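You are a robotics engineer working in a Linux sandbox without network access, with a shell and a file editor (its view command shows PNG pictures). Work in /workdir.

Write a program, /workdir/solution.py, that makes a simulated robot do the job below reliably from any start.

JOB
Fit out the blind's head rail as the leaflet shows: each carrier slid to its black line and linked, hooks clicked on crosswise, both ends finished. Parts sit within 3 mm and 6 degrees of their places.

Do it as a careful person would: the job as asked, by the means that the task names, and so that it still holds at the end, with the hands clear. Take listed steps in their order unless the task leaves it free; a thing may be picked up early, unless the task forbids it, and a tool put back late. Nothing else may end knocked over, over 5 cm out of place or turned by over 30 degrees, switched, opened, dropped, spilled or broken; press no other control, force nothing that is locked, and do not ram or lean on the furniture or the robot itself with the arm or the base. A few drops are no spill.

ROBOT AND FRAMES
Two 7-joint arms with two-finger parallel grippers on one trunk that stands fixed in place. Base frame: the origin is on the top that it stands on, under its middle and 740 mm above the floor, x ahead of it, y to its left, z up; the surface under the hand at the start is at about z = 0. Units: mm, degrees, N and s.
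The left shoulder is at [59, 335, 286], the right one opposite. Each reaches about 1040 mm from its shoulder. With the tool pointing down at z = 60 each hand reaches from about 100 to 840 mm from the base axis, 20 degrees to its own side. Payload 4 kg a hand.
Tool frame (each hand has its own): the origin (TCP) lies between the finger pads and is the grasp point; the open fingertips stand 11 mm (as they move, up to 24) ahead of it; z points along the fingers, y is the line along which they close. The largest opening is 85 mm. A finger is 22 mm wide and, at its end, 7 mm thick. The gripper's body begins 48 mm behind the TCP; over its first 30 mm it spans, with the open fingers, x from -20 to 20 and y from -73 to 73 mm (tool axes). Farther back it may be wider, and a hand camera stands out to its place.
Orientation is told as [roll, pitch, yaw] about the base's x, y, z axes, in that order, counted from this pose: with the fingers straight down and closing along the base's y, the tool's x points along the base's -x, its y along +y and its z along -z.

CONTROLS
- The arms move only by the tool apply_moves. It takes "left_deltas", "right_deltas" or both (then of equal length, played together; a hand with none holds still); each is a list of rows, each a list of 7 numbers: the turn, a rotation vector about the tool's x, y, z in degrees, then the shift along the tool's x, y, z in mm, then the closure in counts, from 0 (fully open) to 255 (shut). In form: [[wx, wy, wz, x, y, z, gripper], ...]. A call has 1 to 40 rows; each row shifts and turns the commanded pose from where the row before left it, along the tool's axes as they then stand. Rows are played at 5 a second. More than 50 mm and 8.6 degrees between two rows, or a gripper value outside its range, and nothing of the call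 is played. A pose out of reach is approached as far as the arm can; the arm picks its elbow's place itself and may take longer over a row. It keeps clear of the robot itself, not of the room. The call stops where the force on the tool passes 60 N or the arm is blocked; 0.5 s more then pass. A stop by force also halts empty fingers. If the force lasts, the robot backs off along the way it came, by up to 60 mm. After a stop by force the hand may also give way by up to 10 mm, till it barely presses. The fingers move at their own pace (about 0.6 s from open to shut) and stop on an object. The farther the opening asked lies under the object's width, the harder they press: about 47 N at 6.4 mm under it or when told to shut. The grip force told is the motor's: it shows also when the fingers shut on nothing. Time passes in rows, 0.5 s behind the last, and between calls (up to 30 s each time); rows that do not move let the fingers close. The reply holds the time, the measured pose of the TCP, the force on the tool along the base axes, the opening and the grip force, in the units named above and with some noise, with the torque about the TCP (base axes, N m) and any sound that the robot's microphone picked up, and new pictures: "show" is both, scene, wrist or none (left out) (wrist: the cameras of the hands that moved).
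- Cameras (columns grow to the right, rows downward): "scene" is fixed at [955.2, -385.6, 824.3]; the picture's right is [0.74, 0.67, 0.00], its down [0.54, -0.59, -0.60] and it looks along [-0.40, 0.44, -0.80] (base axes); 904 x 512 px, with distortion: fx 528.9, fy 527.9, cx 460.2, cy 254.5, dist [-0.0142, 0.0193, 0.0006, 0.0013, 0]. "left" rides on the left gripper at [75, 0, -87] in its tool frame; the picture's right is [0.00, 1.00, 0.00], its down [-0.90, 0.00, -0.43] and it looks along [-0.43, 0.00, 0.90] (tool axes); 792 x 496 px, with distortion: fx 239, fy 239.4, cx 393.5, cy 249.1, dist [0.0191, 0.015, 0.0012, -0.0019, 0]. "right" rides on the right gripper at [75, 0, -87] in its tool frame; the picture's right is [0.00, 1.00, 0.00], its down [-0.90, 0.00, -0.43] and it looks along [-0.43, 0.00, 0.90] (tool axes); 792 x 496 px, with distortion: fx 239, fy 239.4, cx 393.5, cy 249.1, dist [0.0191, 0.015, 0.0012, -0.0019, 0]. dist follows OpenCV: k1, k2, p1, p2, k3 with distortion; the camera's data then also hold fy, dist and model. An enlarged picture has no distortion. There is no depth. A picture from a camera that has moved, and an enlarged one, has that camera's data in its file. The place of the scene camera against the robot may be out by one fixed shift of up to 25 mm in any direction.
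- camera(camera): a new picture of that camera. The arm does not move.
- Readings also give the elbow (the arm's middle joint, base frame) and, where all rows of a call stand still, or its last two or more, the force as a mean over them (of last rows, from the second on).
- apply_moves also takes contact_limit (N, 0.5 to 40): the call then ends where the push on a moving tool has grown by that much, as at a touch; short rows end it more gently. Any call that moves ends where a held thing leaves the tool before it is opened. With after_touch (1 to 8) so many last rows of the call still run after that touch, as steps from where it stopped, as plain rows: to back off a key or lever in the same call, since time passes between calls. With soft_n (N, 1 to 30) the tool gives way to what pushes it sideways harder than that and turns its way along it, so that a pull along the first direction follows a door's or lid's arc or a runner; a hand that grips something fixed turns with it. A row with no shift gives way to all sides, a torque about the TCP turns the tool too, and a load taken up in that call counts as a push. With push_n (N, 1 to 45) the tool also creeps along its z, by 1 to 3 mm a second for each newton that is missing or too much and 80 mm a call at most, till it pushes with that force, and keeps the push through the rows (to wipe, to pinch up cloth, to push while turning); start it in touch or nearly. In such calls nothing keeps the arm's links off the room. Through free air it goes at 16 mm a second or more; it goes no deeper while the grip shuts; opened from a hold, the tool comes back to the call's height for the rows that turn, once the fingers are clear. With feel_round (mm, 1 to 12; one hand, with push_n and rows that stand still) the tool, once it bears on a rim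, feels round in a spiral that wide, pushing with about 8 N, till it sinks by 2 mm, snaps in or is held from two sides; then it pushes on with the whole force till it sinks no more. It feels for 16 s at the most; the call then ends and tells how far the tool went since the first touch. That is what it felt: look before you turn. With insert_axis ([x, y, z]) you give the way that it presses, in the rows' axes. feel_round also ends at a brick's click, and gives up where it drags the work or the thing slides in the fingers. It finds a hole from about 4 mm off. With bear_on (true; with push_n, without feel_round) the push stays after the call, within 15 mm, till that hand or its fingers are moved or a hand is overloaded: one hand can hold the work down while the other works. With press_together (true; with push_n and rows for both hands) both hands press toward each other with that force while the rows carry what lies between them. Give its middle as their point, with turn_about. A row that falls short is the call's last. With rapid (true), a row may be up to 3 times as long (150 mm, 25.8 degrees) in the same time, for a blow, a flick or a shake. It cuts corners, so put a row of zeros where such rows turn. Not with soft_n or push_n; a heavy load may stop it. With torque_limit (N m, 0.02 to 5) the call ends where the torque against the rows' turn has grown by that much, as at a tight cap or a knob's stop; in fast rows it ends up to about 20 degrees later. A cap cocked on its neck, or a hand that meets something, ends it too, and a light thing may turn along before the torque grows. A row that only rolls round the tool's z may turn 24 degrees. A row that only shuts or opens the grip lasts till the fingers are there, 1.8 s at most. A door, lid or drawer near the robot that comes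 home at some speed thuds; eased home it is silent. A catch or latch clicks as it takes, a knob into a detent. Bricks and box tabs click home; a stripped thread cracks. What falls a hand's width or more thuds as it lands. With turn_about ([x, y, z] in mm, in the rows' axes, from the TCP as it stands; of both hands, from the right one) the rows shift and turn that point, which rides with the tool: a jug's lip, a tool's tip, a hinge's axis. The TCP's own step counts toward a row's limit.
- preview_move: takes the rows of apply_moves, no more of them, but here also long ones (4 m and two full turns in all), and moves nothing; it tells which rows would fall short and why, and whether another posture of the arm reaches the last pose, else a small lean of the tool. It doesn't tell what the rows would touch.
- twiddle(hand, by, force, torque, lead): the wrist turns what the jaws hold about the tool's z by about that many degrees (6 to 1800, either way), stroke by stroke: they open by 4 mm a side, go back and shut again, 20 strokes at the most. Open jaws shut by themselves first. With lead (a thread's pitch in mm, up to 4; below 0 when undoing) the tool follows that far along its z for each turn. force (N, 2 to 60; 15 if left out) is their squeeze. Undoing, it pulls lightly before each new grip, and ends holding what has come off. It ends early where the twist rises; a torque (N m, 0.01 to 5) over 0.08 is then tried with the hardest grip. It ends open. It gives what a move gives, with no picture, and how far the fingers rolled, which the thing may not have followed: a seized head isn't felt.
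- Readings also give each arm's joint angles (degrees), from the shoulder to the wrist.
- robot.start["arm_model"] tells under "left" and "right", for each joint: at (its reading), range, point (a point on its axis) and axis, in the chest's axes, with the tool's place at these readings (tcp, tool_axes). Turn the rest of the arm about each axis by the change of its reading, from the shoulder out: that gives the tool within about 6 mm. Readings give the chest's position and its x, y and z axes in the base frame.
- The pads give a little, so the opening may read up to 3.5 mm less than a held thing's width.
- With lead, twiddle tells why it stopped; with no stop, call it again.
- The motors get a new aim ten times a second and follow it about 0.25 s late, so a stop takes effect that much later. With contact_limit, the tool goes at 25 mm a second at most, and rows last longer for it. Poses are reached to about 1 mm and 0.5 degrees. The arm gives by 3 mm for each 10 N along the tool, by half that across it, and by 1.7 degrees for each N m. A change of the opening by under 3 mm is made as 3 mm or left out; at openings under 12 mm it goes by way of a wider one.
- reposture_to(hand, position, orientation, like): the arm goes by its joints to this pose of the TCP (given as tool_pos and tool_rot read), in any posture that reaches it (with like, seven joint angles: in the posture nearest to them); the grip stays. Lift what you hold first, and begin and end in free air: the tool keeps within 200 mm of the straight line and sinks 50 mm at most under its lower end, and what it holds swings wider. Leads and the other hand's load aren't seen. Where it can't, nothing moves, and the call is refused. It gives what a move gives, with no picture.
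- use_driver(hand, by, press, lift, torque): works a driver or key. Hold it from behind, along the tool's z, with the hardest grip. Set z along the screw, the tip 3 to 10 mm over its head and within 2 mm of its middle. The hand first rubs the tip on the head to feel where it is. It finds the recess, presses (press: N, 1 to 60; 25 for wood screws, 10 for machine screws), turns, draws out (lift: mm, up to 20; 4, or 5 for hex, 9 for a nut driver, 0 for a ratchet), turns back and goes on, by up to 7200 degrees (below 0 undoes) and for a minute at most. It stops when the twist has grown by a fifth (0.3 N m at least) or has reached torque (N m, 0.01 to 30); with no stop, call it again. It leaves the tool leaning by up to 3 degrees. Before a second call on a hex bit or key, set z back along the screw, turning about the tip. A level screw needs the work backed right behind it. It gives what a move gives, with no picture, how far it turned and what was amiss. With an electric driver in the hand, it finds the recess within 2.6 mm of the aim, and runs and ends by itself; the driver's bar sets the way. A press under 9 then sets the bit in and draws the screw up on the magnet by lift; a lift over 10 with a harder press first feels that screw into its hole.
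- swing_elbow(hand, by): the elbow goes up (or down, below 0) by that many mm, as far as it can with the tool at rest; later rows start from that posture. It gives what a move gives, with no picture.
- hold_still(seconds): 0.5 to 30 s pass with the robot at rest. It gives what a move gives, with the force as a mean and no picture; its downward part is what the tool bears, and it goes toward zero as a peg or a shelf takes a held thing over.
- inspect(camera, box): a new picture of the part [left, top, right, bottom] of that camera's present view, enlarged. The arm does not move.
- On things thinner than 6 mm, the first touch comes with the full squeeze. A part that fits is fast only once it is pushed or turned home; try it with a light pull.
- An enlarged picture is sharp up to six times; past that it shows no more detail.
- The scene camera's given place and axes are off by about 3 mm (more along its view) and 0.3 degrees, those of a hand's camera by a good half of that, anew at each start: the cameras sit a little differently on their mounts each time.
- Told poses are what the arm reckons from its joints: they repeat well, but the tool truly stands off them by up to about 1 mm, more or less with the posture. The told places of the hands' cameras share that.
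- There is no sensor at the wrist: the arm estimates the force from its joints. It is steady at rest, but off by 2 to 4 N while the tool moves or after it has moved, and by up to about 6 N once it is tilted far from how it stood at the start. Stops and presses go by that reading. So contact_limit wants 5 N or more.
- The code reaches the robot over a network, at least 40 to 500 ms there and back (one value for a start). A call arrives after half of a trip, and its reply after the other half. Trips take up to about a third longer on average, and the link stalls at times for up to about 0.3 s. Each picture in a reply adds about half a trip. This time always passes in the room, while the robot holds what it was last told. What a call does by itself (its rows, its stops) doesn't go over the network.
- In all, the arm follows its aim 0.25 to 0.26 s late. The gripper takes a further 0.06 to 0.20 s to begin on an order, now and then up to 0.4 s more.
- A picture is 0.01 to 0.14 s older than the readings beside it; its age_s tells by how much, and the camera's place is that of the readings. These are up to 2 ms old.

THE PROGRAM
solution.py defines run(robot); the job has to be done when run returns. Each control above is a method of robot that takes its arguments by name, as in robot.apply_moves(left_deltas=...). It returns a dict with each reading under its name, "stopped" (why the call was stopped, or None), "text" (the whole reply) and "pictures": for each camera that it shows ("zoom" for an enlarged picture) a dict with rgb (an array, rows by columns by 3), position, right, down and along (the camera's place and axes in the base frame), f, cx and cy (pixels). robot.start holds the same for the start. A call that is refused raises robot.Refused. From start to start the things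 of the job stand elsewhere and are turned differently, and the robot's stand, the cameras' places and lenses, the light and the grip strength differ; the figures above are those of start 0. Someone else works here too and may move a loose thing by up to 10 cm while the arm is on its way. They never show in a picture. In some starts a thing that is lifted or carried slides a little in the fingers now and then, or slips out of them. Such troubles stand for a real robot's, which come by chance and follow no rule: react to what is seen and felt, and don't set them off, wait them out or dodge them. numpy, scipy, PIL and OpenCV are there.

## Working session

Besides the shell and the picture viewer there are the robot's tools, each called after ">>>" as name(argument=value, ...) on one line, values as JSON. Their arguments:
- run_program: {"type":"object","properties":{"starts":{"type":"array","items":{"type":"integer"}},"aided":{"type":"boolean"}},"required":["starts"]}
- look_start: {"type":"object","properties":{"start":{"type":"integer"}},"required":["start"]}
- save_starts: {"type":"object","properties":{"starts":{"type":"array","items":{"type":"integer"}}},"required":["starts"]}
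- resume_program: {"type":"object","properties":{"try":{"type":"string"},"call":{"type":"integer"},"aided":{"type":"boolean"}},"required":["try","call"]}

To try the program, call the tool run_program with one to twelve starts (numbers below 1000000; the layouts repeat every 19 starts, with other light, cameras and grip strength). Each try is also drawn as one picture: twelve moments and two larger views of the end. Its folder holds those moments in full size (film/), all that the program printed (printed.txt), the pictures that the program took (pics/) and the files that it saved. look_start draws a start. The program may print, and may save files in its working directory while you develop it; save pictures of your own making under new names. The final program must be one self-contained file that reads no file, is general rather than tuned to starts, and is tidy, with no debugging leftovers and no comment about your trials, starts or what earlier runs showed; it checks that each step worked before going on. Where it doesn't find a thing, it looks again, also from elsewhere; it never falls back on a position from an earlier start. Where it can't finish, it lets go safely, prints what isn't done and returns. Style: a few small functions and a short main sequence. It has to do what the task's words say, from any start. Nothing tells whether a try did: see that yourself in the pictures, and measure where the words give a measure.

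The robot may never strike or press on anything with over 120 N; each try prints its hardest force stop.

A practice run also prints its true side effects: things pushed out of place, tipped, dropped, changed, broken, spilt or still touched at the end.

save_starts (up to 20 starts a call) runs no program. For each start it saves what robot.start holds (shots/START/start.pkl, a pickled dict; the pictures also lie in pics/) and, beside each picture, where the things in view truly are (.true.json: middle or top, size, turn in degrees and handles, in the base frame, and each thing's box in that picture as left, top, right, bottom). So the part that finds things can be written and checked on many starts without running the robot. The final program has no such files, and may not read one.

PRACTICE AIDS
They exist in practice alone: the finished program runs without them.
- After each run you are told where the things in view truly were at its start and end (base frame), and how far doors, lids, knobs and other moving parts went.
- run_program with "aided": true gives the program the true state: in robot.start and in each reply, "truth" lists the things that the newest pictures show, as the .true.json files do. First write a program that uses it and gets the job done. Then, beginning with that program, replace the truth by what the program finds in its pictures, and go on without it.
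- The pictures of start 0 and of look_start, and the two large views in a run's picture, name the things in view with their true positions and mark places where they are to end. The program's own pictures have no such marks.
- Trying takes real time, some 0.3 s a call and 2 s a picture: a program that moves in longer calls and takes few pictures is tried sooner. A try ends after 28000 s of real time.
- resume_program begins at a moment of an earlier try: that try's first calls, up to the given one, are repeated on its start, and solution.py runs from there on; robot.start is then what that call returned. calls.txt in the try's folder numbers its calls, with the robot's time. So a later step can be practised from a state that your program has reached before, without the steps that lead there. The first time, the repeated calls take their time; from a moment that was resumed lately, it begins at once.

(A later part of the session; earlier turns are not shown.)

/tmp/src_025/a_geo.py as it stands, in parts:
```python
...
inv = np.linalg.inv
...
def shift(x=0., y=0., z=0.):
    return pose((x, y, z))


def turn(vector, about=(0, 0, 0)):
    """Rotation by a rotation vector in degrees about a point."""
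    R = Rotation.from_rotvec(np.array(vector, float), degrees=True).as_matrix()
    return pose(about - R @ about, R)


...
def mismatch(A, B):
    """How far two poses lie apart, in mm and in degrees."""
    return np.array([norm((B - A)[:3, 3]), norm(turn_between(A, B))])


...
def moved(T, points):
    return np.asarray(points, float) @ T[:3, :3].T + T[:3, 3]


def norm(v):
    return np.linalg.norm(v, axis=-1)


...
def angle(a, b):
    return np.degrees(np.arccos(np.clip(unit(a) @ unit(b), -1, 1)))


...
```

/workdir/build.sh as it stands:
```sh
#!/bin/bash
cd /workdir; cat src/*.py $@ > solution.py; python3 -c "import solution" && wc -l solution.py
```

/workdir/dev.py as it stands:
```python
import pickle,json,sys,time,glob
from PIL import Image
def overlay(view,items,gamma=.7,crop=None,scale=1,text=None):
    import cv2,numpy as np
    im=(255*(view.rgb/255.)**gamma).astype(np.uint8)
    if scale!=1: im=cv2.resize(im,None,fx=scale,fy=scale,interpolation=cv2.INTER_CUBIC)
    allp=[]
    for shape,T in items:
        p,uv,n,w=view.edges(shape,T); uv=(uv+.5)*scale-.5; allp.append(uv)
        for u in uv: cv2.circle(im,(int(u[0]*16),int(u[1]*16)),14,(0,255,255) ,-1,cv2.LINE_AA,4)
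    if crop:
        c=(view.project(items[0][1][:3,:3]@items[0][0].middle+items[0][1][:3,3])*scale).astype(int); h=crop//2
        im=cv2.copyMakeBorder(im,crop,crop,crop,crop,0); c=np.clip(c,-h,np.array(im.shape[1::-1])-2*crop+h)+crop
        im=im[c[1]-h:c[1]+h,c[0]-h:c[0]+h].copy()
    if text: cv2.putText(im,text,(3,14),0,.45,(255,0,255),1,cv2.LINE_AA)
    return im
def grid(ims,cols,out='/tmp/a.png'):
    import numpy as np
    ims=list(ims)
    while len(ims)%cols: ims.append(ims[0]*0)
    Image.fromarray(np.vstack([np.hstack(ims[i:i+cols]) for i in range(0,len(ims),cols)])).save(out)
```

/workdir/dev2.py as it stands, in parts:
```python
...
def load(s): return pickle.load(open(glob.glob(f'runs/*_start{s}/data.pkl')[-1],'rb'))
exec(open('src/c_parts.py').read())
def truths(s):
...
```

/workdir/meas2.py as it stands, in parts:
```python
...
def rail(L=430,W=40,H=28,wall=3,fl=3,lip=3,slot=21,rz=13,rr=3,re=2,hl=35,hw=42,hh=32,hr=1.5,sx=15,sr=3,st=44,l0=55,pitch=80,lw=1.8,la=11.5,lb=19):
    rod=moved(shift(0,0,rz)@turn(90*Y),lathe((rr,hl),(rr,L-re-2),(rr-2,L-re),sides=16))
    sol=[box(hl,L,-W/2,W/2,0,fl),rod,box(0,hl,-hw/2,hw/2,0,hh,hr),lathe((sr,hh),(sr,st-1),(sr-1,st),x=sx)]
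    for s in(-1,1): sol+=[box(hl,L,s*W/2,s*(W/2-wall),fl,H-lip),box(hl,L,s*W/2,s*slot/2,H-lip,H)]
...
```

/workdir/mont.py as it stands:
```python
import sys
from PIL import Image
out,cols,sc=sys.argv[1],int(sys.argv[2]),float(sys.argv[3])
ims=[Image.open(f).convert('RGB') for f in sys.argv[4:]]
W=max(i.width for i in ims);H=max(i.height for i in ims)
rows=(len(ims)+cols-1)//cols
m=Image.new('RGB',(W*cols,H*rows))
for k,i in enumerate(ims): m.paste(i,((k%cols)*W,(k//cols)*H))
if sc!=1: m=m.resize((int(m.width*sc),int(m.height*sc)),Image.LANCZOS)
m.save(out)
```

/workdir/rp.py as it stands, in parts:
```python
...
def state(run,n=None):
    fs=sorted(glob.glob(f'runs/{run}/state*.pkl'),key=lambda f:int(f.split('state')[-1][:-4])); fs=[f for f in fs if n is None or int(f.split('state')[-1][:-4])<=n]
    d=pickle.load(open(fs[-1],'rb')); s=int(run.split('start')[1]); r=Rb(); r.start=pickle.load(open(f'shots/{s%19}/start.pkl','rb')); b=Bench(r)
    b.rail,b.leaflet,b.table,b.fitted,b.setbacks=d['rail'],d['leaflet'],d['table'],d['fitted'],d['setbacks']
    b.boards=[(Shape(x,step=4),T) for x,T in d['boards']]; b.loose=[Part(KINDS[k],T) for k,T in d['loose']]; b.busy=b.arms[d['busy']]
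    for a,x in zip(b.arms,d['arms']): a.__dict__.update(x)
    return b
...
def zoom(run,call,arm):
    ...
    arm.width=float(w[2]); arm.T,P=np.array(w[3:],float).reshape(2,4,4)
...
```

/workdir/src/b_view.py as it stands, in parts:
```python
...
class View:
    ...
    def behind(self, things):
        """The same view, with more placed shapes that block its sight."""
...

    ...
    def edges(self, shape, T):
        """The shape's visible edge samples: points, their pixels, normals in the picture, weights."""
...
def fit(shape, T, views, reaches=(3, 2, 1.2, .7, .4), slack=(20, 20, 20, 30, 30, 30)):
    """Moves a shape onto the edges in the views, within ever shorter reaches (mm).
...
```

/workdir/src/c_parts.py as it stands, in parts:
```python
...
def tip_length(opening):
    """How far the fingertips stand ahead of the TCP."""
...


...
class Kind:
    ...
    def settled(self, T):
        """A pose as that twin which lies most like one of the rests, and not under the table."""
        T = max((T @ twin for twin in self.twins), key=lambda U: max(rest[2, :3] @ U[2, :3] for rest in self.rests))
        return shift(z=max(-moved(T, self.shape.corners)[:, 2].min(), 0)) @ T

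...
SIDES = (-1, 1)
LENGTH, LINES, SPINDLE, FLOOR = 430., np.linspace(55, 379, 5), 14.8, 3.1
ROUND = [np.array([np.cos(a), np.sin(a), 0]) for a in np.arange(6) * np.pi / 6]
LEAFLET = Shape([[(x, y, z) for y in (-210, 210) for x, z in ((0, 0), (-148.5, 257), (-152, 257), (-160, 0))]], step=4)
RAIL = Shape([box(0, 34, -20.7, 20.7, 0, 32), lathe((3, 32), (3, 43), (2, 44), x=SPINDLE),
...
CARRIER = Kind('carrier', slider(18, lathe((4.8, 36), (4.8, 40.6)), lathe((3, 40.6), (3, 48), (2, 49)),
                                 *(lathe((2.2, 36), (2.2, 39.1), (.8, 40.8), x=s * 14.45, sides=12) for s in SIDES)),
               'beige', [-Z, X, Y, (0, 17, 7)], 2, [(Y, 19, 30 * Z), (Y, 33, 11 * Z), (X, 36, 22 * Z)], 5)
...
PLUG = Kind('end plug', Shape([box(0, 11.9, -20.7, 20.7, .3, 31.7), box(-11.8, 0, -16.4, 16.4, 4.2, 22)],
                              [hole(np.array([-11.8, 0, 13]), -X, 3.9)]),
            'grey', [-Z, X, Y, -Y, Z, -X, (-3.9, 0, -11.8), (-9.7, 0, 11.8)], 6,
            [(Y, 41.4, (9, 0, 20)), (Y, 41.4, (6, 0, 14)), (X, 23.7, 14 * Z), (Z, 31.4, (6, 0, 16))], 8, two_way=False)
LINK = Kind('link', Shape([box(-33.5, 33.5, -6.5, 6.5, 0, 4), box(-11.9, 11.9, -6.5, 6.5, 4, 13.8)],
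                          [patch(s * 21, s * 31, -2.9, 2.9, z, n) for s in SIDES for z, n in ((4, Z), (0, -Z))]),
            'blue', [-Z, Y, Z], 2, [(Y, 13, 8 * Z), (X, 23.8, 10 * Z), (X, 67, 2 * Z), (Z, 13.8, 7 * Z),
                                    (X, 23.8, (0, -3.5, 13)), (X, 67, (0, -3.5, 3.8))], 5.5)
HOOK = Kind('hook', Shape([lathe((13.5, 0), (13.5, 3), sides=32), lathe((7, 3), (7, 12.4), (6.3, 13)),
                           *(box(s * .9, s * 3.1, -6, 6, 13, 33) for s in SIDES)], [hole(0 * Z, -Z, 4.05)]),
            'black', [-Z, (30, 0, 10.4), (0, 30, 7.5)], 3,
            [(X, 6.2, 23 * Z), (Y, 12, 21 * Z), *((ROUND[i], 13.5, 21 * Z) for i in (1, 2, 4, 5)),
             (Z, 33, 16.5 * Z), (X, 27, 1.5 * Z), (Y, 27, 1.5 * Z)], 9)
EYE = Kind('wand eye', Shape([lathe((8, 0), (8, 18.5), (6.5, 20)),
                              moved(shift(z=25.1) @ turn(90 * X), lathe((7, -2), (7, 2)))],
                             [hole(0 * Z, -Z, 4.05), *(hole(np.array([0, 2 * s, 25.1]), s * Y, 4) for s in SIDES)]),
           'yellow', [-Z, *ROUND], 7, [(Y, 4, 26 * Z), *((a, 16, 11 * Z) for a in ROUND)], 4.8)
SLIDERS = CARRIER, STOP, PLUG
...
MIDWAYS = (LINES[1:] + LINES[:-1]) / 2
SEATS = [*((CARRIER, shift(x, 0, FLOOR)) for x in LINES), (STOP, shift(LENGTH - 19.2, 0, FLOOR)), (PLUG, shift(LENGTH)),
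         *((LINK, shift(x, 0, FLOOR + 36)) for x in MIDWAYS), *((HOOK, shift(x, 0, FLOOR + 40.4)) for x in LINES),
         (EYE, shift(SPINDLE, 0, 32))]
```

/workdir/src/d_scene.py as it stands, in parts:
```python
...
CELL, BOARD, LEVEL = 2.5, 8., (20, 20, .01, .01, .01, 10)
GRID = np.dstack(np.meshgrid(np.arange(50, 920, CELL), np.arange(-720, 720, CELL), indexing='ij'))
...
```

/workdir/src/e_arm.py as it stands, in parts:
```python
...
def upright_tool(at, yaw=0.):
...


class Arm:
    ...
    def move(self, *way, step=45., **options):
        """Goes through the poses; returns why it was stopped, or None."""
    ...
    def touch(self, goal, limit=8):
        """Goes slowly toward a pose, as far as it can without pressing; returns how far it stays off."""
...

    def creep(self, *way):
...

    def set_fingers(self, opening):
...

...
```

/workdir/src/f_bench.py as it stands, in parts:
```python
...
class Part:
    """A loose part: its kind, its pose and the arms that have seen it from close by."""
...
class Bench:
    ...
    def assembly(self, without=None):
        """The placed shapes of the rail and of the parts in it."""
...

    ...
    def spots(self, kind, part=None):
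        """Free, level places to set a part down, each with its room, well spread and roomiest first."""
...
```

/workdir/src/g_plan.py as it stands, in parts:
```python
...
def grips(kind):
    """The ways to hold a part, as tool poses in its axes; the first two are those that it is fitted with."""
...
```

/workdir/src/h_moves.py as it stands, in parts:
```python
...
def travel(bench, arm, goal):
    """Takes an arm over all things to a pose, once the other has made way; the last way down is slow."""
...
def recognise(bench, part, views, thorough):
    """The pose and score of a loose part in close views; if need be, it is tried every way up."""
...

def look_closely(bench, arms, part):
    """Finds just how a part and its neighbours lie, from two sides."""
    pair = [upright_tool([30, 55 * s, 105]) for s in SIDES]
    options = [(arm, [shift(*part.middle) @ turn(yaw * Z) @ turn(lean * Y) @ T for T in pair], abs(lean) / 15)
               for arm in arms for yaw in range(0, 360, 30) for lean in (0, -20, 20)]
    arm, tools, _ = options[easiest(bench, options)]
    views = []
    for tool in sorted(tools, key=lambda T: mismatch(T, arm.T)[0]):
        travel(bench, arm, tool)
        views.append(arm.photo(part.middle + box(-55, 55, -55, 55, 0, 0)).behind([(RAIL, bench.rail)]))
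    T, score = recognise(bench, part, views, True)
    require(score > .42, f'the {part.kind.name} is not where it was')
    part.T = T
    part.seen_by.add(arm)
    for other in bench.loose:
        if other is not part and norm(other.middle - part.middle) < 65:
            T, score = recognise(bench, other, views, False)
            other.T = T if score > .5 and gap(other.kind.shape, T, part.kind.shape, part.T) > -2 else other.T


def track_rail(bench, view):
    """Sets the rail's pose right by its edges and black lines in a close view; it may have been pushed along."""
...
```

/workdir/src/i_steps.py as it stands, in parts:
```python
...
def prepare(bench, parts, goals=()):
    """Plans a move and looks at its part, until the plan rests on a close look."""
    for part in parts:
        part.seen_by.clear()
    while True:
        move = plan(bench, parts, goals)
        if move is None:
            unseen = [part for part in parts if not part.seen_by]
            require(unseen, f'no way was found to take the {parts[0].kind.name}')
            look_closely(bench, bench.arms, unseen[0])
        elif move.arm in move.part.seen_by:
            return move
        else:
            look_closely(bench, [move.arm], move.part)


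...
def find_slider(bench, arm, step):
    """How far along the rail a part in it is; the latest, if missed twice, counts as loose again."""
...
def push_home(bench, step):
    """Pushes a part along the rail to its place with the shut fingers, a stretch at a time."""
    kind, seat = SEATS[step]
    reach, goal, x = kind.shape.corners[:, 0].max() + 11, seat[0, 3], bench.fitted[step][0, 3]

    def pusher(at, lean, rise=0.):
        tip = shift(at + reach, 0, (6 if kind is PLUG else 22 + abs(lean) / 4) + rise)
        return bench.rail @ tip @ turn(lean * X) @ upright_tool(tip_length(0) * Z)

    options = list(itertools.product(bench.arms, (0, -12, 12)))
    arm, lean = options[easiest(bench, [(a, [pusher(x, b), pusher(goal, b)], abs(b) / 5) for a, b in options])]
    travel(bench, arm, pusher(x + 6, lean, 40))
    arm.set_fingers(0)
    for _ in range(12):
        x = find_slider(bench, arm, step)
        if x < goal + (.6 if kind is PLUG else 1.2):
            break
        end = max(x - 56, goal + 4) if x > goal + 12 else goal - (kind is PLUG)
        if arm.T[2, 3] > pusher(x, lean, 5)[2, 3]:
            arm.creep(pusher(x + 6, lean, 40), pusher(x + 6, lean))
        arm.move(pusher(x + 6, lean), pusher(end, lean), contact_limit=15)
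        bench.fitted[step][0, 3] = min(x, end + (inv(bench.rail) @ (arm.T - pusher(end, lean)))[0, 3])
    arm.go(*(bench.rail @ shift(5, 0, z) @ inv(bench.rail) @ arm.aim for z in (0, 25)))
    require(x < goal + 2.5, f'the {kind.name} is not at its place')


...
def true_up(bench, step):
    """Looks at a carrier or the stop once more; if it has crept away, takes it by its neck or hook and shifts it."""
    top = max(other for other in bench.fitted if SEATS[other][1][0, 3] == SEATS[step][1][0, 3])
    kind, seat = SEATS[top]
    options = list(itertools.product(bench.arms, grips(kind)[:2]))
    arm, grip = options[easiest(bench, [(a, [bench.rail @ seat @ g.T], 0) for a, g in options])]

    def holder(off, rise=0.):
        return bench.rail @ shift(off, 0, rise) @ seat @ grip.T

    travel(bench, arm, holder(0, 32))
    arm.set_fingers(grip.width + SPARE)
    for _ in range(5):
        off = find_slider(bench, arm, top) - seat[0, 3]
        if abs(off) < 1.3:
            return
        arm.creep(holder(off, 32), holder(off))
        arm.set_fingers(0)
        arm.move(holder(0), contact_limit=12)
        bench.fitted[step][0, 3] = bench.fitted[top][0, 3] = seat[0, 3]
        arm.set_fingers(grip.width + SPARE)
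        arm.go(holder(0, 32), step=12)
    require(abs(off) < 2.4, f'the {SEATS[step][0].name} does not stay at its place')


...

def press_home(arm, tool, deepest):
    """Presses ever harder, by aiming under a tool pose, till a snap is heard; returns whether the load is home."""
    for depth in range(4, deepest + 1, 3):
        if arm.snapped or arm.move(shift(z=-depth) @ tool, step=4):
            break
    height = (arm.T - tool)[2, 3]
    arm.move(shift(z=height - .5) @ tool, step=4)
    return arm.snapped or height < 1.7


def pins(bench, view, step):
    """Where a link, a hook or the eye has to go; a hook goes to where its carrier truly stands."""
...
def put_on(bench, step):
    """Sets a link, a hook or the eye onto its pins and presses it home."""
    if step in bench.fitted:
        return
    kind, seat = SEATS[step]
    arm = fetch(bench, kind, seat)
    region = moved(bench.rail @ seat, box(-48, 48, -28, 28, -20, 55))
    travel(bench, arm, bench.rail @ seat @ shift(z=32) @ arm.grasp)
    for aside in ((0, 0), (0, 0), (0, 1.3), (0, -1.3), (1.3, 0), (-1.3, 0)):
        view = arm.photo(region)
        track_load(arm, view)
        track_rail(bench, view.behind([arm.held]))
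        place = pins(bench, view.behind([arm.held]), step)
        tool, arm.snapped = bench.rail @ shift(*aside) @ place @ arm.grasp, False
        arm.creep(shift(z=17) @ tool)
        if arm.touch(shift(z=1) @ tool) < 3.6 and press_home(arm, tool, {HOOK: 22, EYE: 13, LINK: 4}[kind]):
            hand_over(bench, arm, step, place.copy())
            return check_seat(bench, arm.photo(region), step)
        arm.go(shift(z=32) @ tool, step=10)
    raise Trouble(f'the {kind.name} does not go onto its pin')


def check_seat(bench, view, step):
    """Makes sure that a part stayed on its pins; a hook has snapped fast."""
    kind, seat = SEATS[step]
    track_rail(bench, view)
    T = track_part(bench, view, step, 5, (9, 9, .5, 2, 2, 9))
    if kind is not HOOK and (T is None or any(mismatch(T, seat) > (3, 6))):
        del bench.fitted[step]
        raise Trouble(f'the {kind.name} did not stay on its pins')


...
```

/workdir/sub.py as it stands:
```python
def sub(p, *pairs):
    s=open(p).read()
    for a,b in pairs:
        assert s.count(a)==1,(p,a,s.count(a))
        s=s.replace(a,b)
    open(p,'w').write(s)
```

View /tmp/m.png

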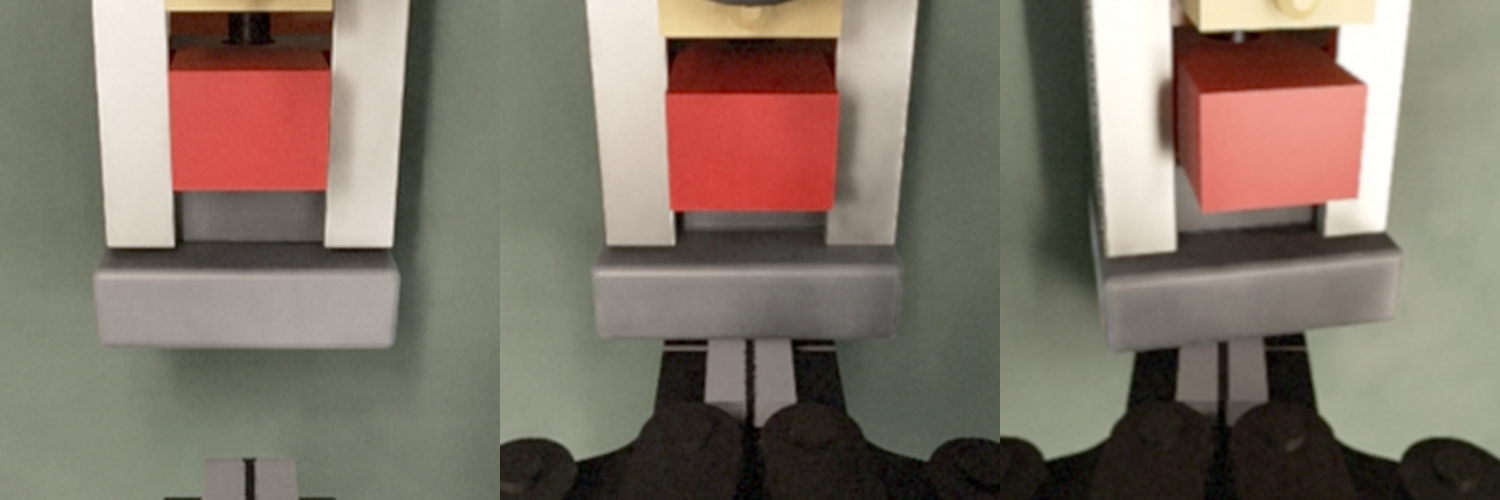

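```bash
cd /workdir && cat > /tmp/extra.py <<'E'
def extra(b):
    left, right = b.arms
    def tip(x, z): return b.rail @ shift(x, 0, z) @ upright_tool(tip_length(0) * Z)
    travel(b, right, tip(-20, 60) @ turn(180 * Z)); right.set_fingers(0)
    right.creep(tip(-20, 6) @ turn(180 * Z), tip(-12, 6) @ turn(180 * Z))
    b.busy = left
    travel(b, left, tip(460, 60)); left.set_fingers(0)
    left.creep(tip(460, 6))
    find_slider(b, left, 6)
    for d in range(0, 40, 3):
        left.move(tip(453 - d, 6), step=4)
        right.move(tip(-12 + d * .8, 6) @ turn(180 * Z), step=4)
        print('plug', d, left.force.round(), right.force.round(), (inv(b.rail) @ left.T)[0, 3].round(1), (inv(b.rail) @ right.T)[0, 3].round(1), left.snapped, right.snapped)
        if max(norm(left.force), norm(right.force)) > 48: break
    for k in (.75, .5, .25, 0):
        left.move(tip(453 - d * k, 6), step=4); right.move(tip(-12 + d * .8 * k, 6) @ turn(180 * Z), step=4)
    right.move(tip(-22, 6) @ turn(180 * Z), tip(-22, 90) @ turn(180 * Z)); left.move(tip(462, 6))
    print(find_slider(b, left, 6))
    left.move(tip(462, 90))
    b.busy = right
    for x in MIDWAYS[2:]:
        travel(b, left, tip(x, 85))
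        left.touch(tip(x, 52))
        for d in range(2, 44, 4):
            left.move(tip(x, 52 - d), step=4)
            print('link', d, left.force.round(), (inv(b.rail) @ left.T)[2, 3].round(1), left.snapped)
            if norm(left.force) > 48: break
        left.move(tip(x, 53), step=4); left.move(tip(x, 90))
E
python3 res.py 029_start160 798 0 0 /tmp/extra.py
```

```text
1513 solution.py
```

>>> resume_program(try="029_start160", call=798)

```text
start 160: the program ran to its end; ended at 1771 s after 78 calls; force stops 0; side effects: none; picture: runs/030_start160/film.png
truly, at the start (base frame, mm): blind head rail middle [420.0, 130.0, 22.0], turned 90.0 degrees; slat carrier middle [633.0, 285.0, 33.0], turned 5.0 degrees; slat carrier middle [477.0, 340.0, 25.0], turned 88.0 degrees; slat carrier middle [453.0, 404.0, 25.0], turned -86.0 degrees; slat carrier middle [522.0, 238.0, 33.0], turned -11.0 degrees; slat carrier middle [664.0, 358.0, 33.0], turned 146.0 degrees; red end stop middle [680.0, 468.0, 22.0], turned 105.0 degrees; grey end plug middle [624.0, 490.0, 12.0], turned 116.0 degrees; blue spacer link middle [446.0, -188.0, 7.0], turned -39.0 degrees; blue spacer link middle [592.0, -84.0, 15.0], turned -164.0 degrees; blue spacer link middle [611.0, -4.0, 15.0], turned 151.0 degrees; blue spacer link middle [615.0, 75.0, 15.0], turned -154.0 degrees; black slat hook middle [589.0, -191.0, 16.0], turned 35.0 degrees; black slat hook middle [406.0, -138.0, 8.0], turned -99.0 degrees; black slat hook middle [532.0, -131.0, 16.0], turned 58.0 degrees; black slat hook middle [498.0, -6.0, 16.0], turned 150.0 degrees
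truly, at the end (base frame, mm): blind head rail middle [423.0, 141.0, 22.0], turned 90.0 degrees; slat carrier middle [424.0, 62.0, 28.0], turned -90.0 degrees; slat carrier middle [423.0, 223.0, 28.0], turned -90.0 degrees; slat carrier middle [422.0, 305.0, 28.0], turned 91.0 degrees; slat carrier middle [423.0, 143.0, 28.0], turned -90.0 degrees; slat carrier middle [424.0, -18.0, 28.0], turned 90.0 degrees; red end stop middle [422.0, 337.0, 21.0], turned -90.0 degrees; grey end plug middle [422.0, 356.0, 16.0], turned 91.0 degrees; blue spacer link middle [424.0, 22.0, 46.0], turned -90.0 degrees; blue spacer link middle [423.0, 184.0, 46.0], turned -91.0 degrees; blue spacer link middle [422.0, 262.0, 46.0], turned -89.0 degrees; blue spacer link middle [424.0, 102.0, 46.0], turned -90.0 degrees; black slat hook middle [422.0, 305.0, 60.0], turned 91.0 degrees; black slat hook middle [424.0, 62.0, 60.0], turned -90.0 degrees; black slat hook middle [423.0, 223.0, 60.0], turned -89.0 degrees; black slat hook middle [424.0, -18.0, 60.0], turned -90.0 degrees
plug 0 [ 1. -1. -1.] [0. 0. 2.] 453.6 -12.1 False False
plug 3 [0. 2. 0.] [ 0. -5.  2.] 451.6 -12.6 False False
plug 6 [-0.  7. -0.] [-1. -9.  4.] 450.7 -13.1 False False
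plug 9 [-0. 12. -0.] [  0. -14.   4.] 450.5 -13.5 False False
plug 12 [-0. 17. -0.] [ -0. -17.   5.] 450.3 -13.7 False False
plug 15 [-0. 22.  0.] [ -2. -22.   7.] 449.8 -14.2 False False
plug 18 [-0. 26.  0.] [ -1. -26.   7.] 449.3 -14.6 False False
plug 21 [ 1. 32.  0.] [ -2. -32.   9.] 448.4 -15.2 False False
plug 24 [-0. 37.  0.] [ -2. -35.  10.] 447.9 -15.6 False False
plug 27 [-0. 41.  0.] [  0. -38.  10.] 447.2 -16.3 False False
plug 30 [ 0. 43.  0.] [  3. -41.  10.] 445.9 -17.7 False False
plug 33 [-0. 42. -1.] [  4. -41.   9.] 441.7 -21.9 False False
plug 36 [ 2. 40. -1.] [-0.  0.  1.] 439.2 -24.5 False False
plug 39 [-1.  5. -0.] [  1. -38.   6.] 438.1 -9.8 False False
427.2199710173436
link 2 [-0. -0.  3.] 76.2 False
link 6 [-2.  0. 13.] 76.1 False
link 10 [-4.  1. 22.] 76.0 False
link 14 [-5.  2. 29.] 75.9 False
link 18 [-8.  3. 38.] 75.8 False
link 22 [-8.  4. 46.] 75.7 False
link 26 [-11.   4.  55.] 75.6 False
link 2 [ 0. -0.  2.] 76.1 False
link 6 [-2. -0. 13.] 76.0 False
link 10 [-3.  1. 22.] 76.1 False
link 14 [-5.  1. 29.] 76.0 False
link 18 [-7.  1. 38.] 75.9 False
link 22 [-9.  2. 48.] 75.8 False
```

```bash
cd /workdir && for f in runs/02[5-9]*/log.txt; do echo "$(echo $f | cut -c6-17) lost=$(grep -a -c 'TROUBLE.*lost' $f) askew=$(grep -a -c 'askew' $f) picks=$(grep -a -c 'fingers 0 [0-9]*\.[0-9]' $f) notwhere=$(grep -a -c 'TROUBLE.*not where it was' $f) between=$(grep -a -c 'between' $f)"; done; sed -n '996,1001p' runs/029_start158/calls.txt | cut -c1-400; python3 - <<'E'
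import sys; sys.path.insert(0,'/workdir')
from rp import *
b=state('029_start158',973)
t=b.table>0
print(GRID[t].min(0),GRID[t].max(0), b.table[tuple(((np.array([570,580])-GRID[0,0])/CELL).astype(int))])
for at,room in b.spots(EYE,b.loose[0]): print(at,room, b.table[tuple(((at[:2]-GRID[0,0])/CELL).astype(int))])
E
```

```text
025_start114 lost=1 askew=0 picks=47 notwhere=0 between=1
025_start115 lost=2 askew=0 picks=34 notwhere=1 between=0
025_start116 lost=1 askew=0 picks=30 notwhere=0 between=0
025_start119 lost=0 askew=0 picks=44 notwhere=1 between=0
025_start125 lost=0 askew=0 picks=49 notwhere=4 between=0
025_start126 lost=2 askew=0 picks=32 notwhere=0 between=0
027_start134 lost=0 askew=0 picks=51 notwhere=0 between=1
027_start136 lost=0 askew=0 picks=1 notwhere=0 between=0
027_start138 lost=0 askew=0 picks=17 notwhere=0 between=0
027_start140 lost=0 askew=0 picks=26 notwhere=0 between=0
027_start149 lost=0 askew=0 picks=47 notwhere=0 between=1
027_start150 lost=0 askew=0 picks=54 notwhere=0 between=0
029_start155 lost=0 askew=0 picks=45 notwhere=0 between=1
029_start156 lost=0 askew=0 picks=51 notwhere=0 between=1
029_start157 lost=5 askew=0 picks=60 notwhere=0 between=0
029_start158 lost=4 askew=0 picks=58 notwhere=0 between=0
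029_start159 lost=0 askew=0 picks=49 notwhere=1 between=1
029_start160 lost=0 askew=0 picks=46 notwhere=0 between=1
029_start161 lost=1 askew=0 picks=52 notwhere=0 between=0
029_start162 lost=0 askew=0 picks=59 notwhere=0 between=1
996 1821.4 s apply_moves
997 1822.5 s apply_moves
998 1824.4 s apply_moves
999 1825.4 s apply_moves
1000 1827.8 s apply_moves
1001 1829.4 s apply_moves
[ 127.5 -515. ] [667.5 677.5] 97
[  50. -720.    0.] 110.0 0
[  50. -620.    0.] 110.0 0
[  50. -520.    0.] 110.0 0
[  50. -420.    0.] 110.0 0
[ 50. 420.   0.] 110.0 0
[ 50. 520.   0.] 110.0 0
[ 50. 620.   0.] 110.0 0
[ 110. -340.    0.] 110.0 0
[110. 700.   0.] 110.0 0
[ 150. -720.    0.] 110.0 0
[ 150. -620.    0.] 110.0 0
[ 150. -520.    0.] 110.0 0
[150. 420.   0.] 110.0 20
[150. 520.   0.] 110.0 20
[210. 660.   0.] 110.0 20
[ 250. -720.    0.] 110.0 0
[ 250. -620.    0.] 110.0 0
[ 250. -520.    0.] 110.0 0
[ 270. -360.    0.] 110.0 145
[290. 520.   0.] 110.0 160
[310. 660.   0.] 110.0 20
[ 350. -720.    0.] 110.0 0
[ 350. -620.    0.] 110.0 0
[ 350. -520.    0.] 110.0 0
[ 370. -360.    0.] 110.0 157
[390. 520.   0.] 110.0 160
[410. 660.   0.] 110.0 20
[ 450. -720.    0.] 110.0 0
[ 450. -620.    0.] 110.0 0
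[ 450. -520.    0.] 110.0 0
[ 470. -360.    0.] 110.0 157
[490. 520.   0.] 110.0 160
[510. 660.   0.] 110.0 20
[ 550. -720.    0.] 110.0 0
[ 550. -620.    0.] 110.0 0
[ 550. -520.    0.] 110.0 0
[610. 660.   0.] 110.0 17
[ 650. -660.    0.] 110.0 0
[ 650. -560.    0.] 110.0 0
[ 650. -460.    0.] 110.0 17
[650. 520.   0.] 110.0 20
[ 710. -380.    0.] 110.0 0
[ 730. -280.    0.] 110.0 0
[730. 220.   0.] 110.0 0
[730. 320.   0.] 110.0 0
[730. 420.   0.] 110.0 0
[ 710. -180.    0.] 103.44849548572768 0
[530. 220.   8.] 97.00000000000011 140
[530. 320.   8.] 97.0 140
[ 530. -160.    8.] 95.44070243382805 137
[530. -60.   8.] 89.2028777946357 140
[690. 100.   0.] 85.50000000000011 0
[690. -80.   0.] 77.24961922717353 0
[250. 380.   0.] 76.43371965614824 121
[ 390. -180.    0.] 73.03909397386622 255
[ 550. -420.    0.] 62.0 97
[ 570. -320.    0.] 62.0 97
[570.  80.   0.] 60.5 100
[570. 460.   0.] 60.5 100
[470.  80.   0.] 55.26130318211091 200
[ 210. -280.    0.] 47.69151543706408 85
[  50. -260.    0.] 43.746863303356065 0
[430. -20.   0.] 43.097510157850365 240
```

View /workdir/runs/029_start158/film.png

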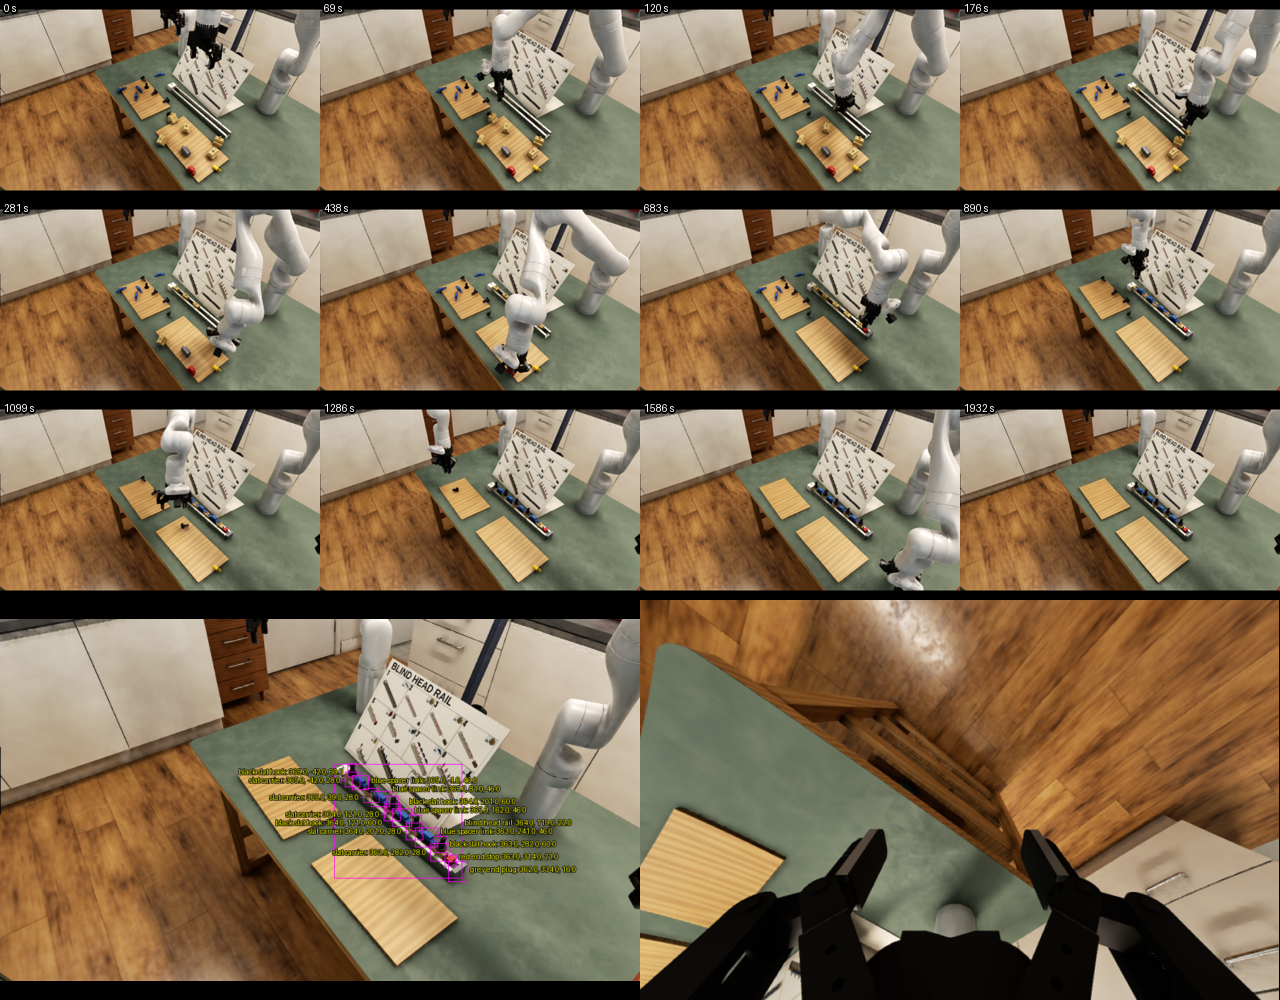

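```bash
cd /workdir && sed -i "s/b.rail,b.leaflet,b.table,b.fitted,b.setbacks=d\['rail'\],d\['leaflet'\],d\['table'\]/b.rail,b.leaflet,b.table,b.fitted,b.setbacks=d['rail'],d['leaflet'],np.float32(d['table'])/" rp.py && ./build.sh && cat off.py | head -20 && cat > te.py <<'E'
from rp import *
import re
for s in (156,157,158,159,161,162):
    run=f'029_start{s}'; out=[]
    P={int(l.split()[0]):l.split()[1] for l in open(f'runs/{run}/poses.txt')}
    for l in open(f'runs/{run}/log.txt'):
        m=re.match(r'\[(\d+)\]\s+seen wand eye ([\d.]+) \[(.*?)\].*tilt (\d+)',l)
        if m and int(m.group(4))>45 and len(out)<7:
            n=int(m.group(1)); b=state(run,n); arm=b.arms[P[n]=='right']
            views=[zoom(run,k,arm) for k in (max(k for k in P if k<n),n)]
            p=Part(EYE,shift(*(np.array(m.group(3).split(),float)-EYE.shape.middle)))
            T,sc=recognise(b,p,views,False)
            out.append(f'{np.degrees(np.arctan2(T[2,1],T[2,0]))%180:.1f}({sc:.2f})')
    print(s,*out,flush=True)
E
python3 te.py
```

```text
1365 solution.py
import os; os.environ['OPENBLAS_NUM_THREADS']='1'
import glob,sys
exec(''.join(open(f).read() for f in sorted(glob.glob('src/*.py'))))
from dev import *
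DBG=os.environ.get("DBG")
np.set_printoptions(precision=2,suppress=True,linewidth=170)
def mkview(d):
    v=View.__new__(View); v.rgb=cv2.imdecode(d['jpg'],1); v.f=d['f']; v.centre=d['centre']; v.pose=d['pose']; v.blockers=[]; v.tensors={}; v.maps={}; v.d=d; v.focus=None
    return v
def load(s): return pickle.load(open(glob.glob(f'runs/*_start{s}/data.pkl')[-1],'rb'))
def truths(s): return json.load(open(glob.glob(f'shots/{s%19}/pics/*scene*.true.json')[0]))['things']
KINDS={k.name:k for k in (CARRIER,STOP,PLUG,LINK,HOOK,EYE)}
class Rb: pass
def bench_of(s,fresh=False):
    d=load(s); r=Rb(); r.start=d['start']; b=Bench(r); f=f'/tmp/bench{s}.pkl'
    if fresh or not os.path.exists(f):
        b.take_stock([mkview(x) for x in d['survey']])
        pickle.dump((b.rail,b.leaflet,b.table,[(x.solids,T) for x,T in b.boards],[(p.kind.name,p.T) for p in b.loose]),open(f,'wb'))
    b.rail,b.leaflet,b.table,bs,ls=pickle.load(open(f,'rb')); b.boards=[(Shape(x,step=4),T) for x,T in bs]; b.loose=[Part(KINDS[n],T) for n,T in ls]
    return b
156 11.3(0.71)
157 168.3(0.76) 11.3(0.78) 10.9(0.72) 168.4(0.74) 168.8(0.74) 168.6(0.73) 168.7(0.74)
158 10.8(0.81) 167.6(0.69) 168.3(0.75) 168.5(0.74) 12.4(0.56) 12.9(0.65) 168.6(0.73)
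159 11.3(0.75)
161 11.3(0.64)
162 11.5(0.77) 11.4(0.77) 11.6(0.80) 169.0(0.83) 11.4(0.66) 11.7(0.81) 11.4(0.83)
```

```bash
cd /workdir && cp -r src src_029 && python3 - <<'E'
from sub import sub
sub('src/c_parts.py',
('''        """A pose as that twin which lies most like one of the rests, and not under the table."""
        T = max((T @ twin for twin in self.twins), key=lambda U: max(rest[2, :3] @ U[2, :3] for rest in self.rests))
''','''        """A pose as that twin which lies most like a rest: squarely on it if it nearly does, and not in the table."""
        T, up = max(((T @ twin, (T @ twin)[:3, :3] @ rest[2, :3]) for twin in self.twins for rest in self.rests),
                    key=lambda pair: pair[1][2])
        if angle(up, Z) < 3.5:
            T = turn(np.degrees(np.cross(up, Z)), moved(T, self.shape.middle)) @ T
'''),
('''ROUND = [np.array([np.cos(a), np.sin(a), 0]) for a in np.arange(6) * np.pi / 6]
''','''SLANTS = [turn(a * Z)[:3, 0] for a in (30, 60, 120, 150)]
FACETS = [turn(a * Z)[:3, 0] for a in np.arange(-11.25, 160, 22.5)]
'''),
('*((ROUND[i], 13.5, 21 * Z) for i in (1, 2, 4, 5)),','*((a, 13.5, 21 * Z) for a in SLANTS),'),
("[-Z, *ROUND], 7, [(Y, 4, 26 * Z), *((a, 16, 11 * Z) for a in ROUND)], 4.8)","[-Z, *FACETS], 3, [(Y, 4, 26 * Z), *((a, 16, 11 * Z) for a in FACETS)], 4.8)"))
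sub('src/h_moves.py',
('''def look_closely(bench, arms, part):
    """Finds just how a part and its neighbours lie, from two sides."""
    pair = [upright_tool([30, 55 * s, 105]) for s in SIDES]
    options = [(arm, [shift(*part.middle) @ turn(yaw * Z) @ turn(lean * Y) @ T for T in pair], abs(lean) / 15)
               for arm in arms for yaw in range(0, 360, 30) for lean in (0, -20, 20)]
''','''def look_closely(bench, part, taker=None):
    """Finds just how a part and its neighbours lie, from two sides; if it can, with the arm that will take it."""
    pair = [upright_tool([30, 55 * s, 105]) for s in SIDES]
    options = [(arm, [shift(*part.middle) @ turn(yaw * Z) @ turn(lean * Y) @ T for T in pair],
                abs(lean) / 15 + 20 * (taker not in (None, arm)))
               for arm in bench.arms for yaw in range(0, 360, 30) for lean in (0, -20, 20)]
'''),
('part.seen_by.add(arm)','part.seen_by |= {arm, taker}'))
sub('src/i_steps.py',
('look_closely(bench, bench.arms, unseen[0])','look_closely(bench, unseen[0])'),
('look_closely(bench, [move.arm], move.part)','look_closely(bench, move.part, move.arm)'),
('''    for _ in range(12):
        x = find_slider(bench, arm, step)
        if x < goal + (.6 if kind is PLUG else 1.2):
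''','''    for pushes in range(12):
        x = find_slider(bench, arm, step)
        if x < goal + (pushes - 1 if kind is PLUG else 1.2):
'''),
('''    """Looks at a carrier or the stop once more; if it has crept away, takes it by its neck or hook and shifts it."""''',
 '''    """Looks at a carrier, a link or the stop once more; if it has crept away, takes it from above and shifts it."""'''),
('''def press_home(arm, tool, deepest):
    """Presses ever harder, by aiming under a tool pose, till a snap is heard; returns whether the load is home."""
    for depth in range(4, deepest + 1, 3):
        if arm.snapped or arm.move(shift(z=-depth) @ tool, step=4):
            break
    height = (arm.T - tool)[2, 3]
    arm.move(shift(z=height - .5) @ tool, step=4)
    return arm.snapped or height < 1.7
''','''def press_home(arm, tool, snaps):
    """Presses straight down from a tool pose: lightly, or ever harder till a snap; returns whether the load is home."""
    aim = shift(z=-1) @ tool
    for _ in range(15 if snaps else 1):
        aim = shift(*.12 * arm.force[:2], -3) @ aim
        if arm.snapped or norm(arm.force) > 52 or arm.move(aim, step=4):
            break
    height = (arm.T - tool)[2, 3]
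    arm.move(shift(z=height - .5) @ tool, step=4)
    return arm.snapped if snaps else height < 1.7
'''),
('press_home(arm, tool, {HOOK: 22, EYE: 13, LINK: 4}[kind])','press_home(arm, tool, kind is not LINK)'),
('''    """Makes sure that a part stayed on its pins; a hook has snapped fast."""''','''    """Makes sure that a link stayed on its pins."""'''),
)
E
grep -n "ROUND" src/*.py; sed -n '/^def check_seat/,/^$/p' src/i_steps.py; python3 lg.py 029_start160 603 722 'TROUBLE|fit carrier|PUT_ON|fit hook' | cut -c1-120
```

```text
def check_seat(bench, view, step):
    """Makes sure that a link stayed on its pins."""
    kind, seat = SEATS[step]
    track_rail(bench, view)
    T = track_part(bench, view, step, 5, (9, 9, .5, 2, 2, 9))
    if kind is not HOOK and (T is None or any(mismatch(T, seat) > (3, 6))):
        del bench.fitted[step]
        raise Trouble(f'the {kind.name} did not stay on its pins')

[603] fit hook 0.73 [0.3 -0.1 0 0.1 0 0.1] in rail [216.5 -0.1 43.5] 
[603] PUT_ON 14 
[661] fit hook 0.7 [0 -0.3 -0.1 0 0 0] in rail [297.8 -0.4 74.9] 
[661] fit hook 0.7 [0 -0.2 3.9 0.2 0 0] in rail [297.8 -0.3 74.9] 
[661] fit carrier 0.43 [1.8 -0.2 0 0 0 0] in rail [299.1 -0.2 3.1] 
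[666] fit hook 0.7 [0 0 0 0 0 0] in rail [298.6 -0.5 75.3] 
[666] fit hook 0.71 [0 0.1 4 0.5 0 0] in rail [298.6 -0.4 75.3] 
[666] fit carrier 0.3 [2.3 -0.1 0 0 0 0] in rail [299.7 -0.1 3.1] 
[666] TROUBLE put_on a carrier is not at its line 
[693] PUT_ON 14 
[705] fit hook 0.66 [0 0.2 0 0 0 0] in rail [297.8 0.3 74.9] 
[705] fit hook 0.7 [0 0.7 3.4 1 0 0] in rail [297.8 0.8 74.3] 
[705] fit carrier 0.53 [0.5 -0.2 0 0 0 0] in rail [297.8 -0.2 3.1] 
[709] fit hook 0.64 [0 0 0 0 0 0] in rail [298.1 0 75] 
[709] fit hook 0.68 [0 0.6 3 0.6 0 0] in rail [298.1 0.6 74] 
[709] fit carrier 0.72 [-0.5 0 0 0 0 0] in rail [296.8 0 3.1] 
[722] fit hook 0.7 [0.2 0.5 0 0 0.1 -0.1] in rail [296.8 0.5 43.5] 
[722] PUT_ON 15 
```

```bash
cd /workdir && python3 mont.py /tmp/m.png 2 0.8 runs/029_start160/v*_661_carrier.jpg runs/029_start160/v*_666_carrier.jpg runs/029_start160/v*_705_carrier.jpg runs/029_start160/v*_709_carrier.jpg; for f in runs/029*/log.txt runs/027*/log.txt; do awk '/PUT_ON 1[1-5]/{on=1} /PUT_ON 16/{on=0} on&&/fit carrier/{printf "%s ", $4} END{print ""}' $f; done
```

```text
0.82 0.83 0.7 0.73 0.76 0.75 
0.77 0.8 0.7 0.71 0.69 0.69 
0.77 0.77 0.77 0.75 0.68 0.7 0.77 0.76 0.73 
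0.72 0.61 0.66 0.69 0.72 0.72 0.72 0.68 
0.73 0.67 0.83 0.79 0.75 0.76 
0.8 0.64 0.7 0.43 0.3 0.53 0.72 0.76 
0.43 0.51 0.68 0.5 0.73 
0.76 0.76 0.71 0.64 0.65 0.69 0.69 0.69 0.74 0.73 0.72 
0.76 0.56 0.61 0.64 0.69 0.72 



0.75 0.73 0.7 0.67 0.73 0.71 
0.74 0.69 0.73 0.68 0.66 0.63 0.73 0.72 
```

View /tmp/m.png

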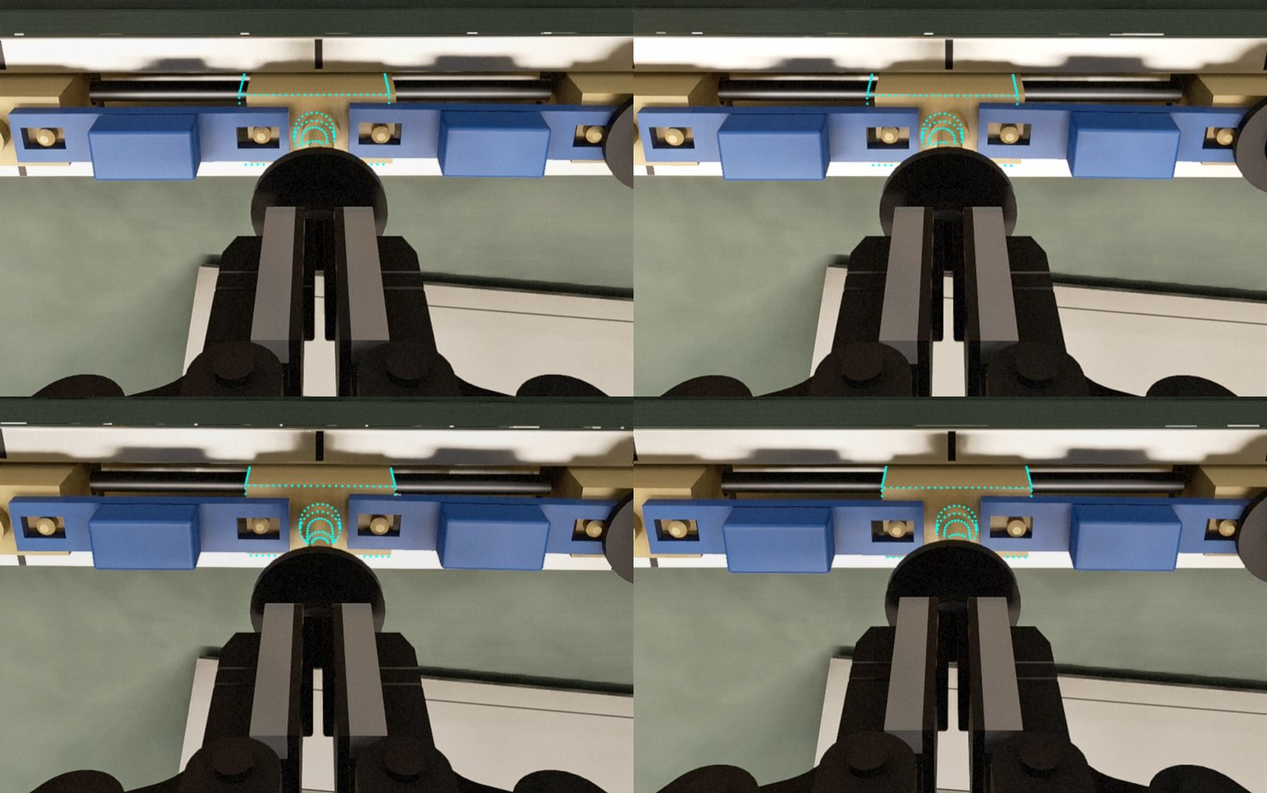

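```bash
cd /workdir && cat > tk.py <<'E'
from rp import *
for run,call,step in (('029_start160',661,3),('029_start160',666,3),('029_start160',705,3)):
    b=state(run,call); side=[l.split()[1] for l in open(f'runs/{run}/poses.txt') if l.startswith(f'{call} ')][0]
    arm=b.arms[side=='right']; v=zoom(run,call,arm)
    g=min(grips(HOOK)[:2],key=lambda g:mismatch(b.rail@SEATS[11+step][1]@g.T,arm.T)[1])
    v=v.behind([(HOOK.shape,arm.T@inv(g.T))]); track_rail(b,v)
    v=v.behind(b.assembly(step)); print(call,b.fitted[step][:3,3],len(v.edges(CARRIER.shape,b.rail@b.fitted[step])[0]))
    for x in (-3,-2,-1,0,1,2,3):
        for sl in ((9,.3,.1,.01,.01,.01),(9,1,.1,.01,.01,.01)):
            T,s=fit(CARRIER.shape,b.rail@shift(x)@b.fitted[step],[v],(1.8,1.2,.7,.4),sl); print('  ',x,round(s,2),(inv(b.rail)@T)[:3,3],end='')
        print()
E
python3 tk.py
```

```text
661 [297.53   0.     3.1 ] 116
   -3 0.32 [294.23  -0.15   3.09]   -3 0.39 [294.2  -0.4   3.1]
   -2 0.42 [295.65  -0.2    3.09]   -2 0.48 [295.63  -0.4    3.1 ]
   -1 0.42 [295.65  -0.2    3.09]   -1 0.48 [295.64  -0.4    3.1 ]
   0 0.63 [297.44  -0.26   3.09]   0 0.67 [297.43  -0.4    3.1 ]
   1 0.42 [299.01  -0.18   3.09]   1 0.47 [299.13  -0.4    3.1 ]
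   2 0.42 [299.21  -0.18   3.09]   2 0.47 [299.3  -0.4   3.1]
   3 0.37 [300.34  -0.17   3.09]   3 0.44 [300.36  -0.4    3.1 ]
666 [297.53   0.     3.1 ] 112
   -3 0.2 [294.33  -0.06   3.1 ]   -3 0.41 [294.35  -0.55   3.1 ]
   -2 0.33 [295.94  -0.11   3.09]   -2 0.46 [295.9   -0.54   3.1 ]
   -1 0.33 [295.95  -0.11   3.09]   -1 0.47 [295.9   -0.54   3.1 ]
   0 0.51 [297.87  -0.2    3.09]   0 0.64 [297.87  -0.56   3.1 ]
   1 0.51 [297.87  -0.2    3.09]   1 0.65 [297.87  -0.56   3.1 ]
   2 0.28 [299.58  -0.09   3.1 ]   2 0.45 [299.78  -0.54   3.1 ]
   3 0.28 [300.55  -0.06   3.1 ]   3 0.43 [300.2   -0.55   3.1 ]
705 [297.53   0.     3.1 ] 135
   -3 0.21 [294.49  -0.08   3.1 ]   -3 0.34 [294.49  -0.51   3.1 ]
   -2 0.26 [296.01  -0.09   3.1 ]   -2 0.4 [295.99  -0.51   3.1 ]
   -1 0.24 [296.82  -0.08   3.1 ]   -1 0.4 [296.66  -0.52   3.1 ]
   0 0.53 [297.79  -0.25   3.09]   0 0.62 [297.83  -0.52   3.1 ]
   1 0.53 [297.79  -0.25   3.09]   1 0.62 [297.83  -0.52   3.1 ]
   2 0.53 [297.82  -0.24   3.09]   2 0.63 [297.84  -0.52   3.1 ]
   3 0.2 [300.8   -0.09   3.1 ]   3 0.35 [300.66  -0.51   3.1 ]
```

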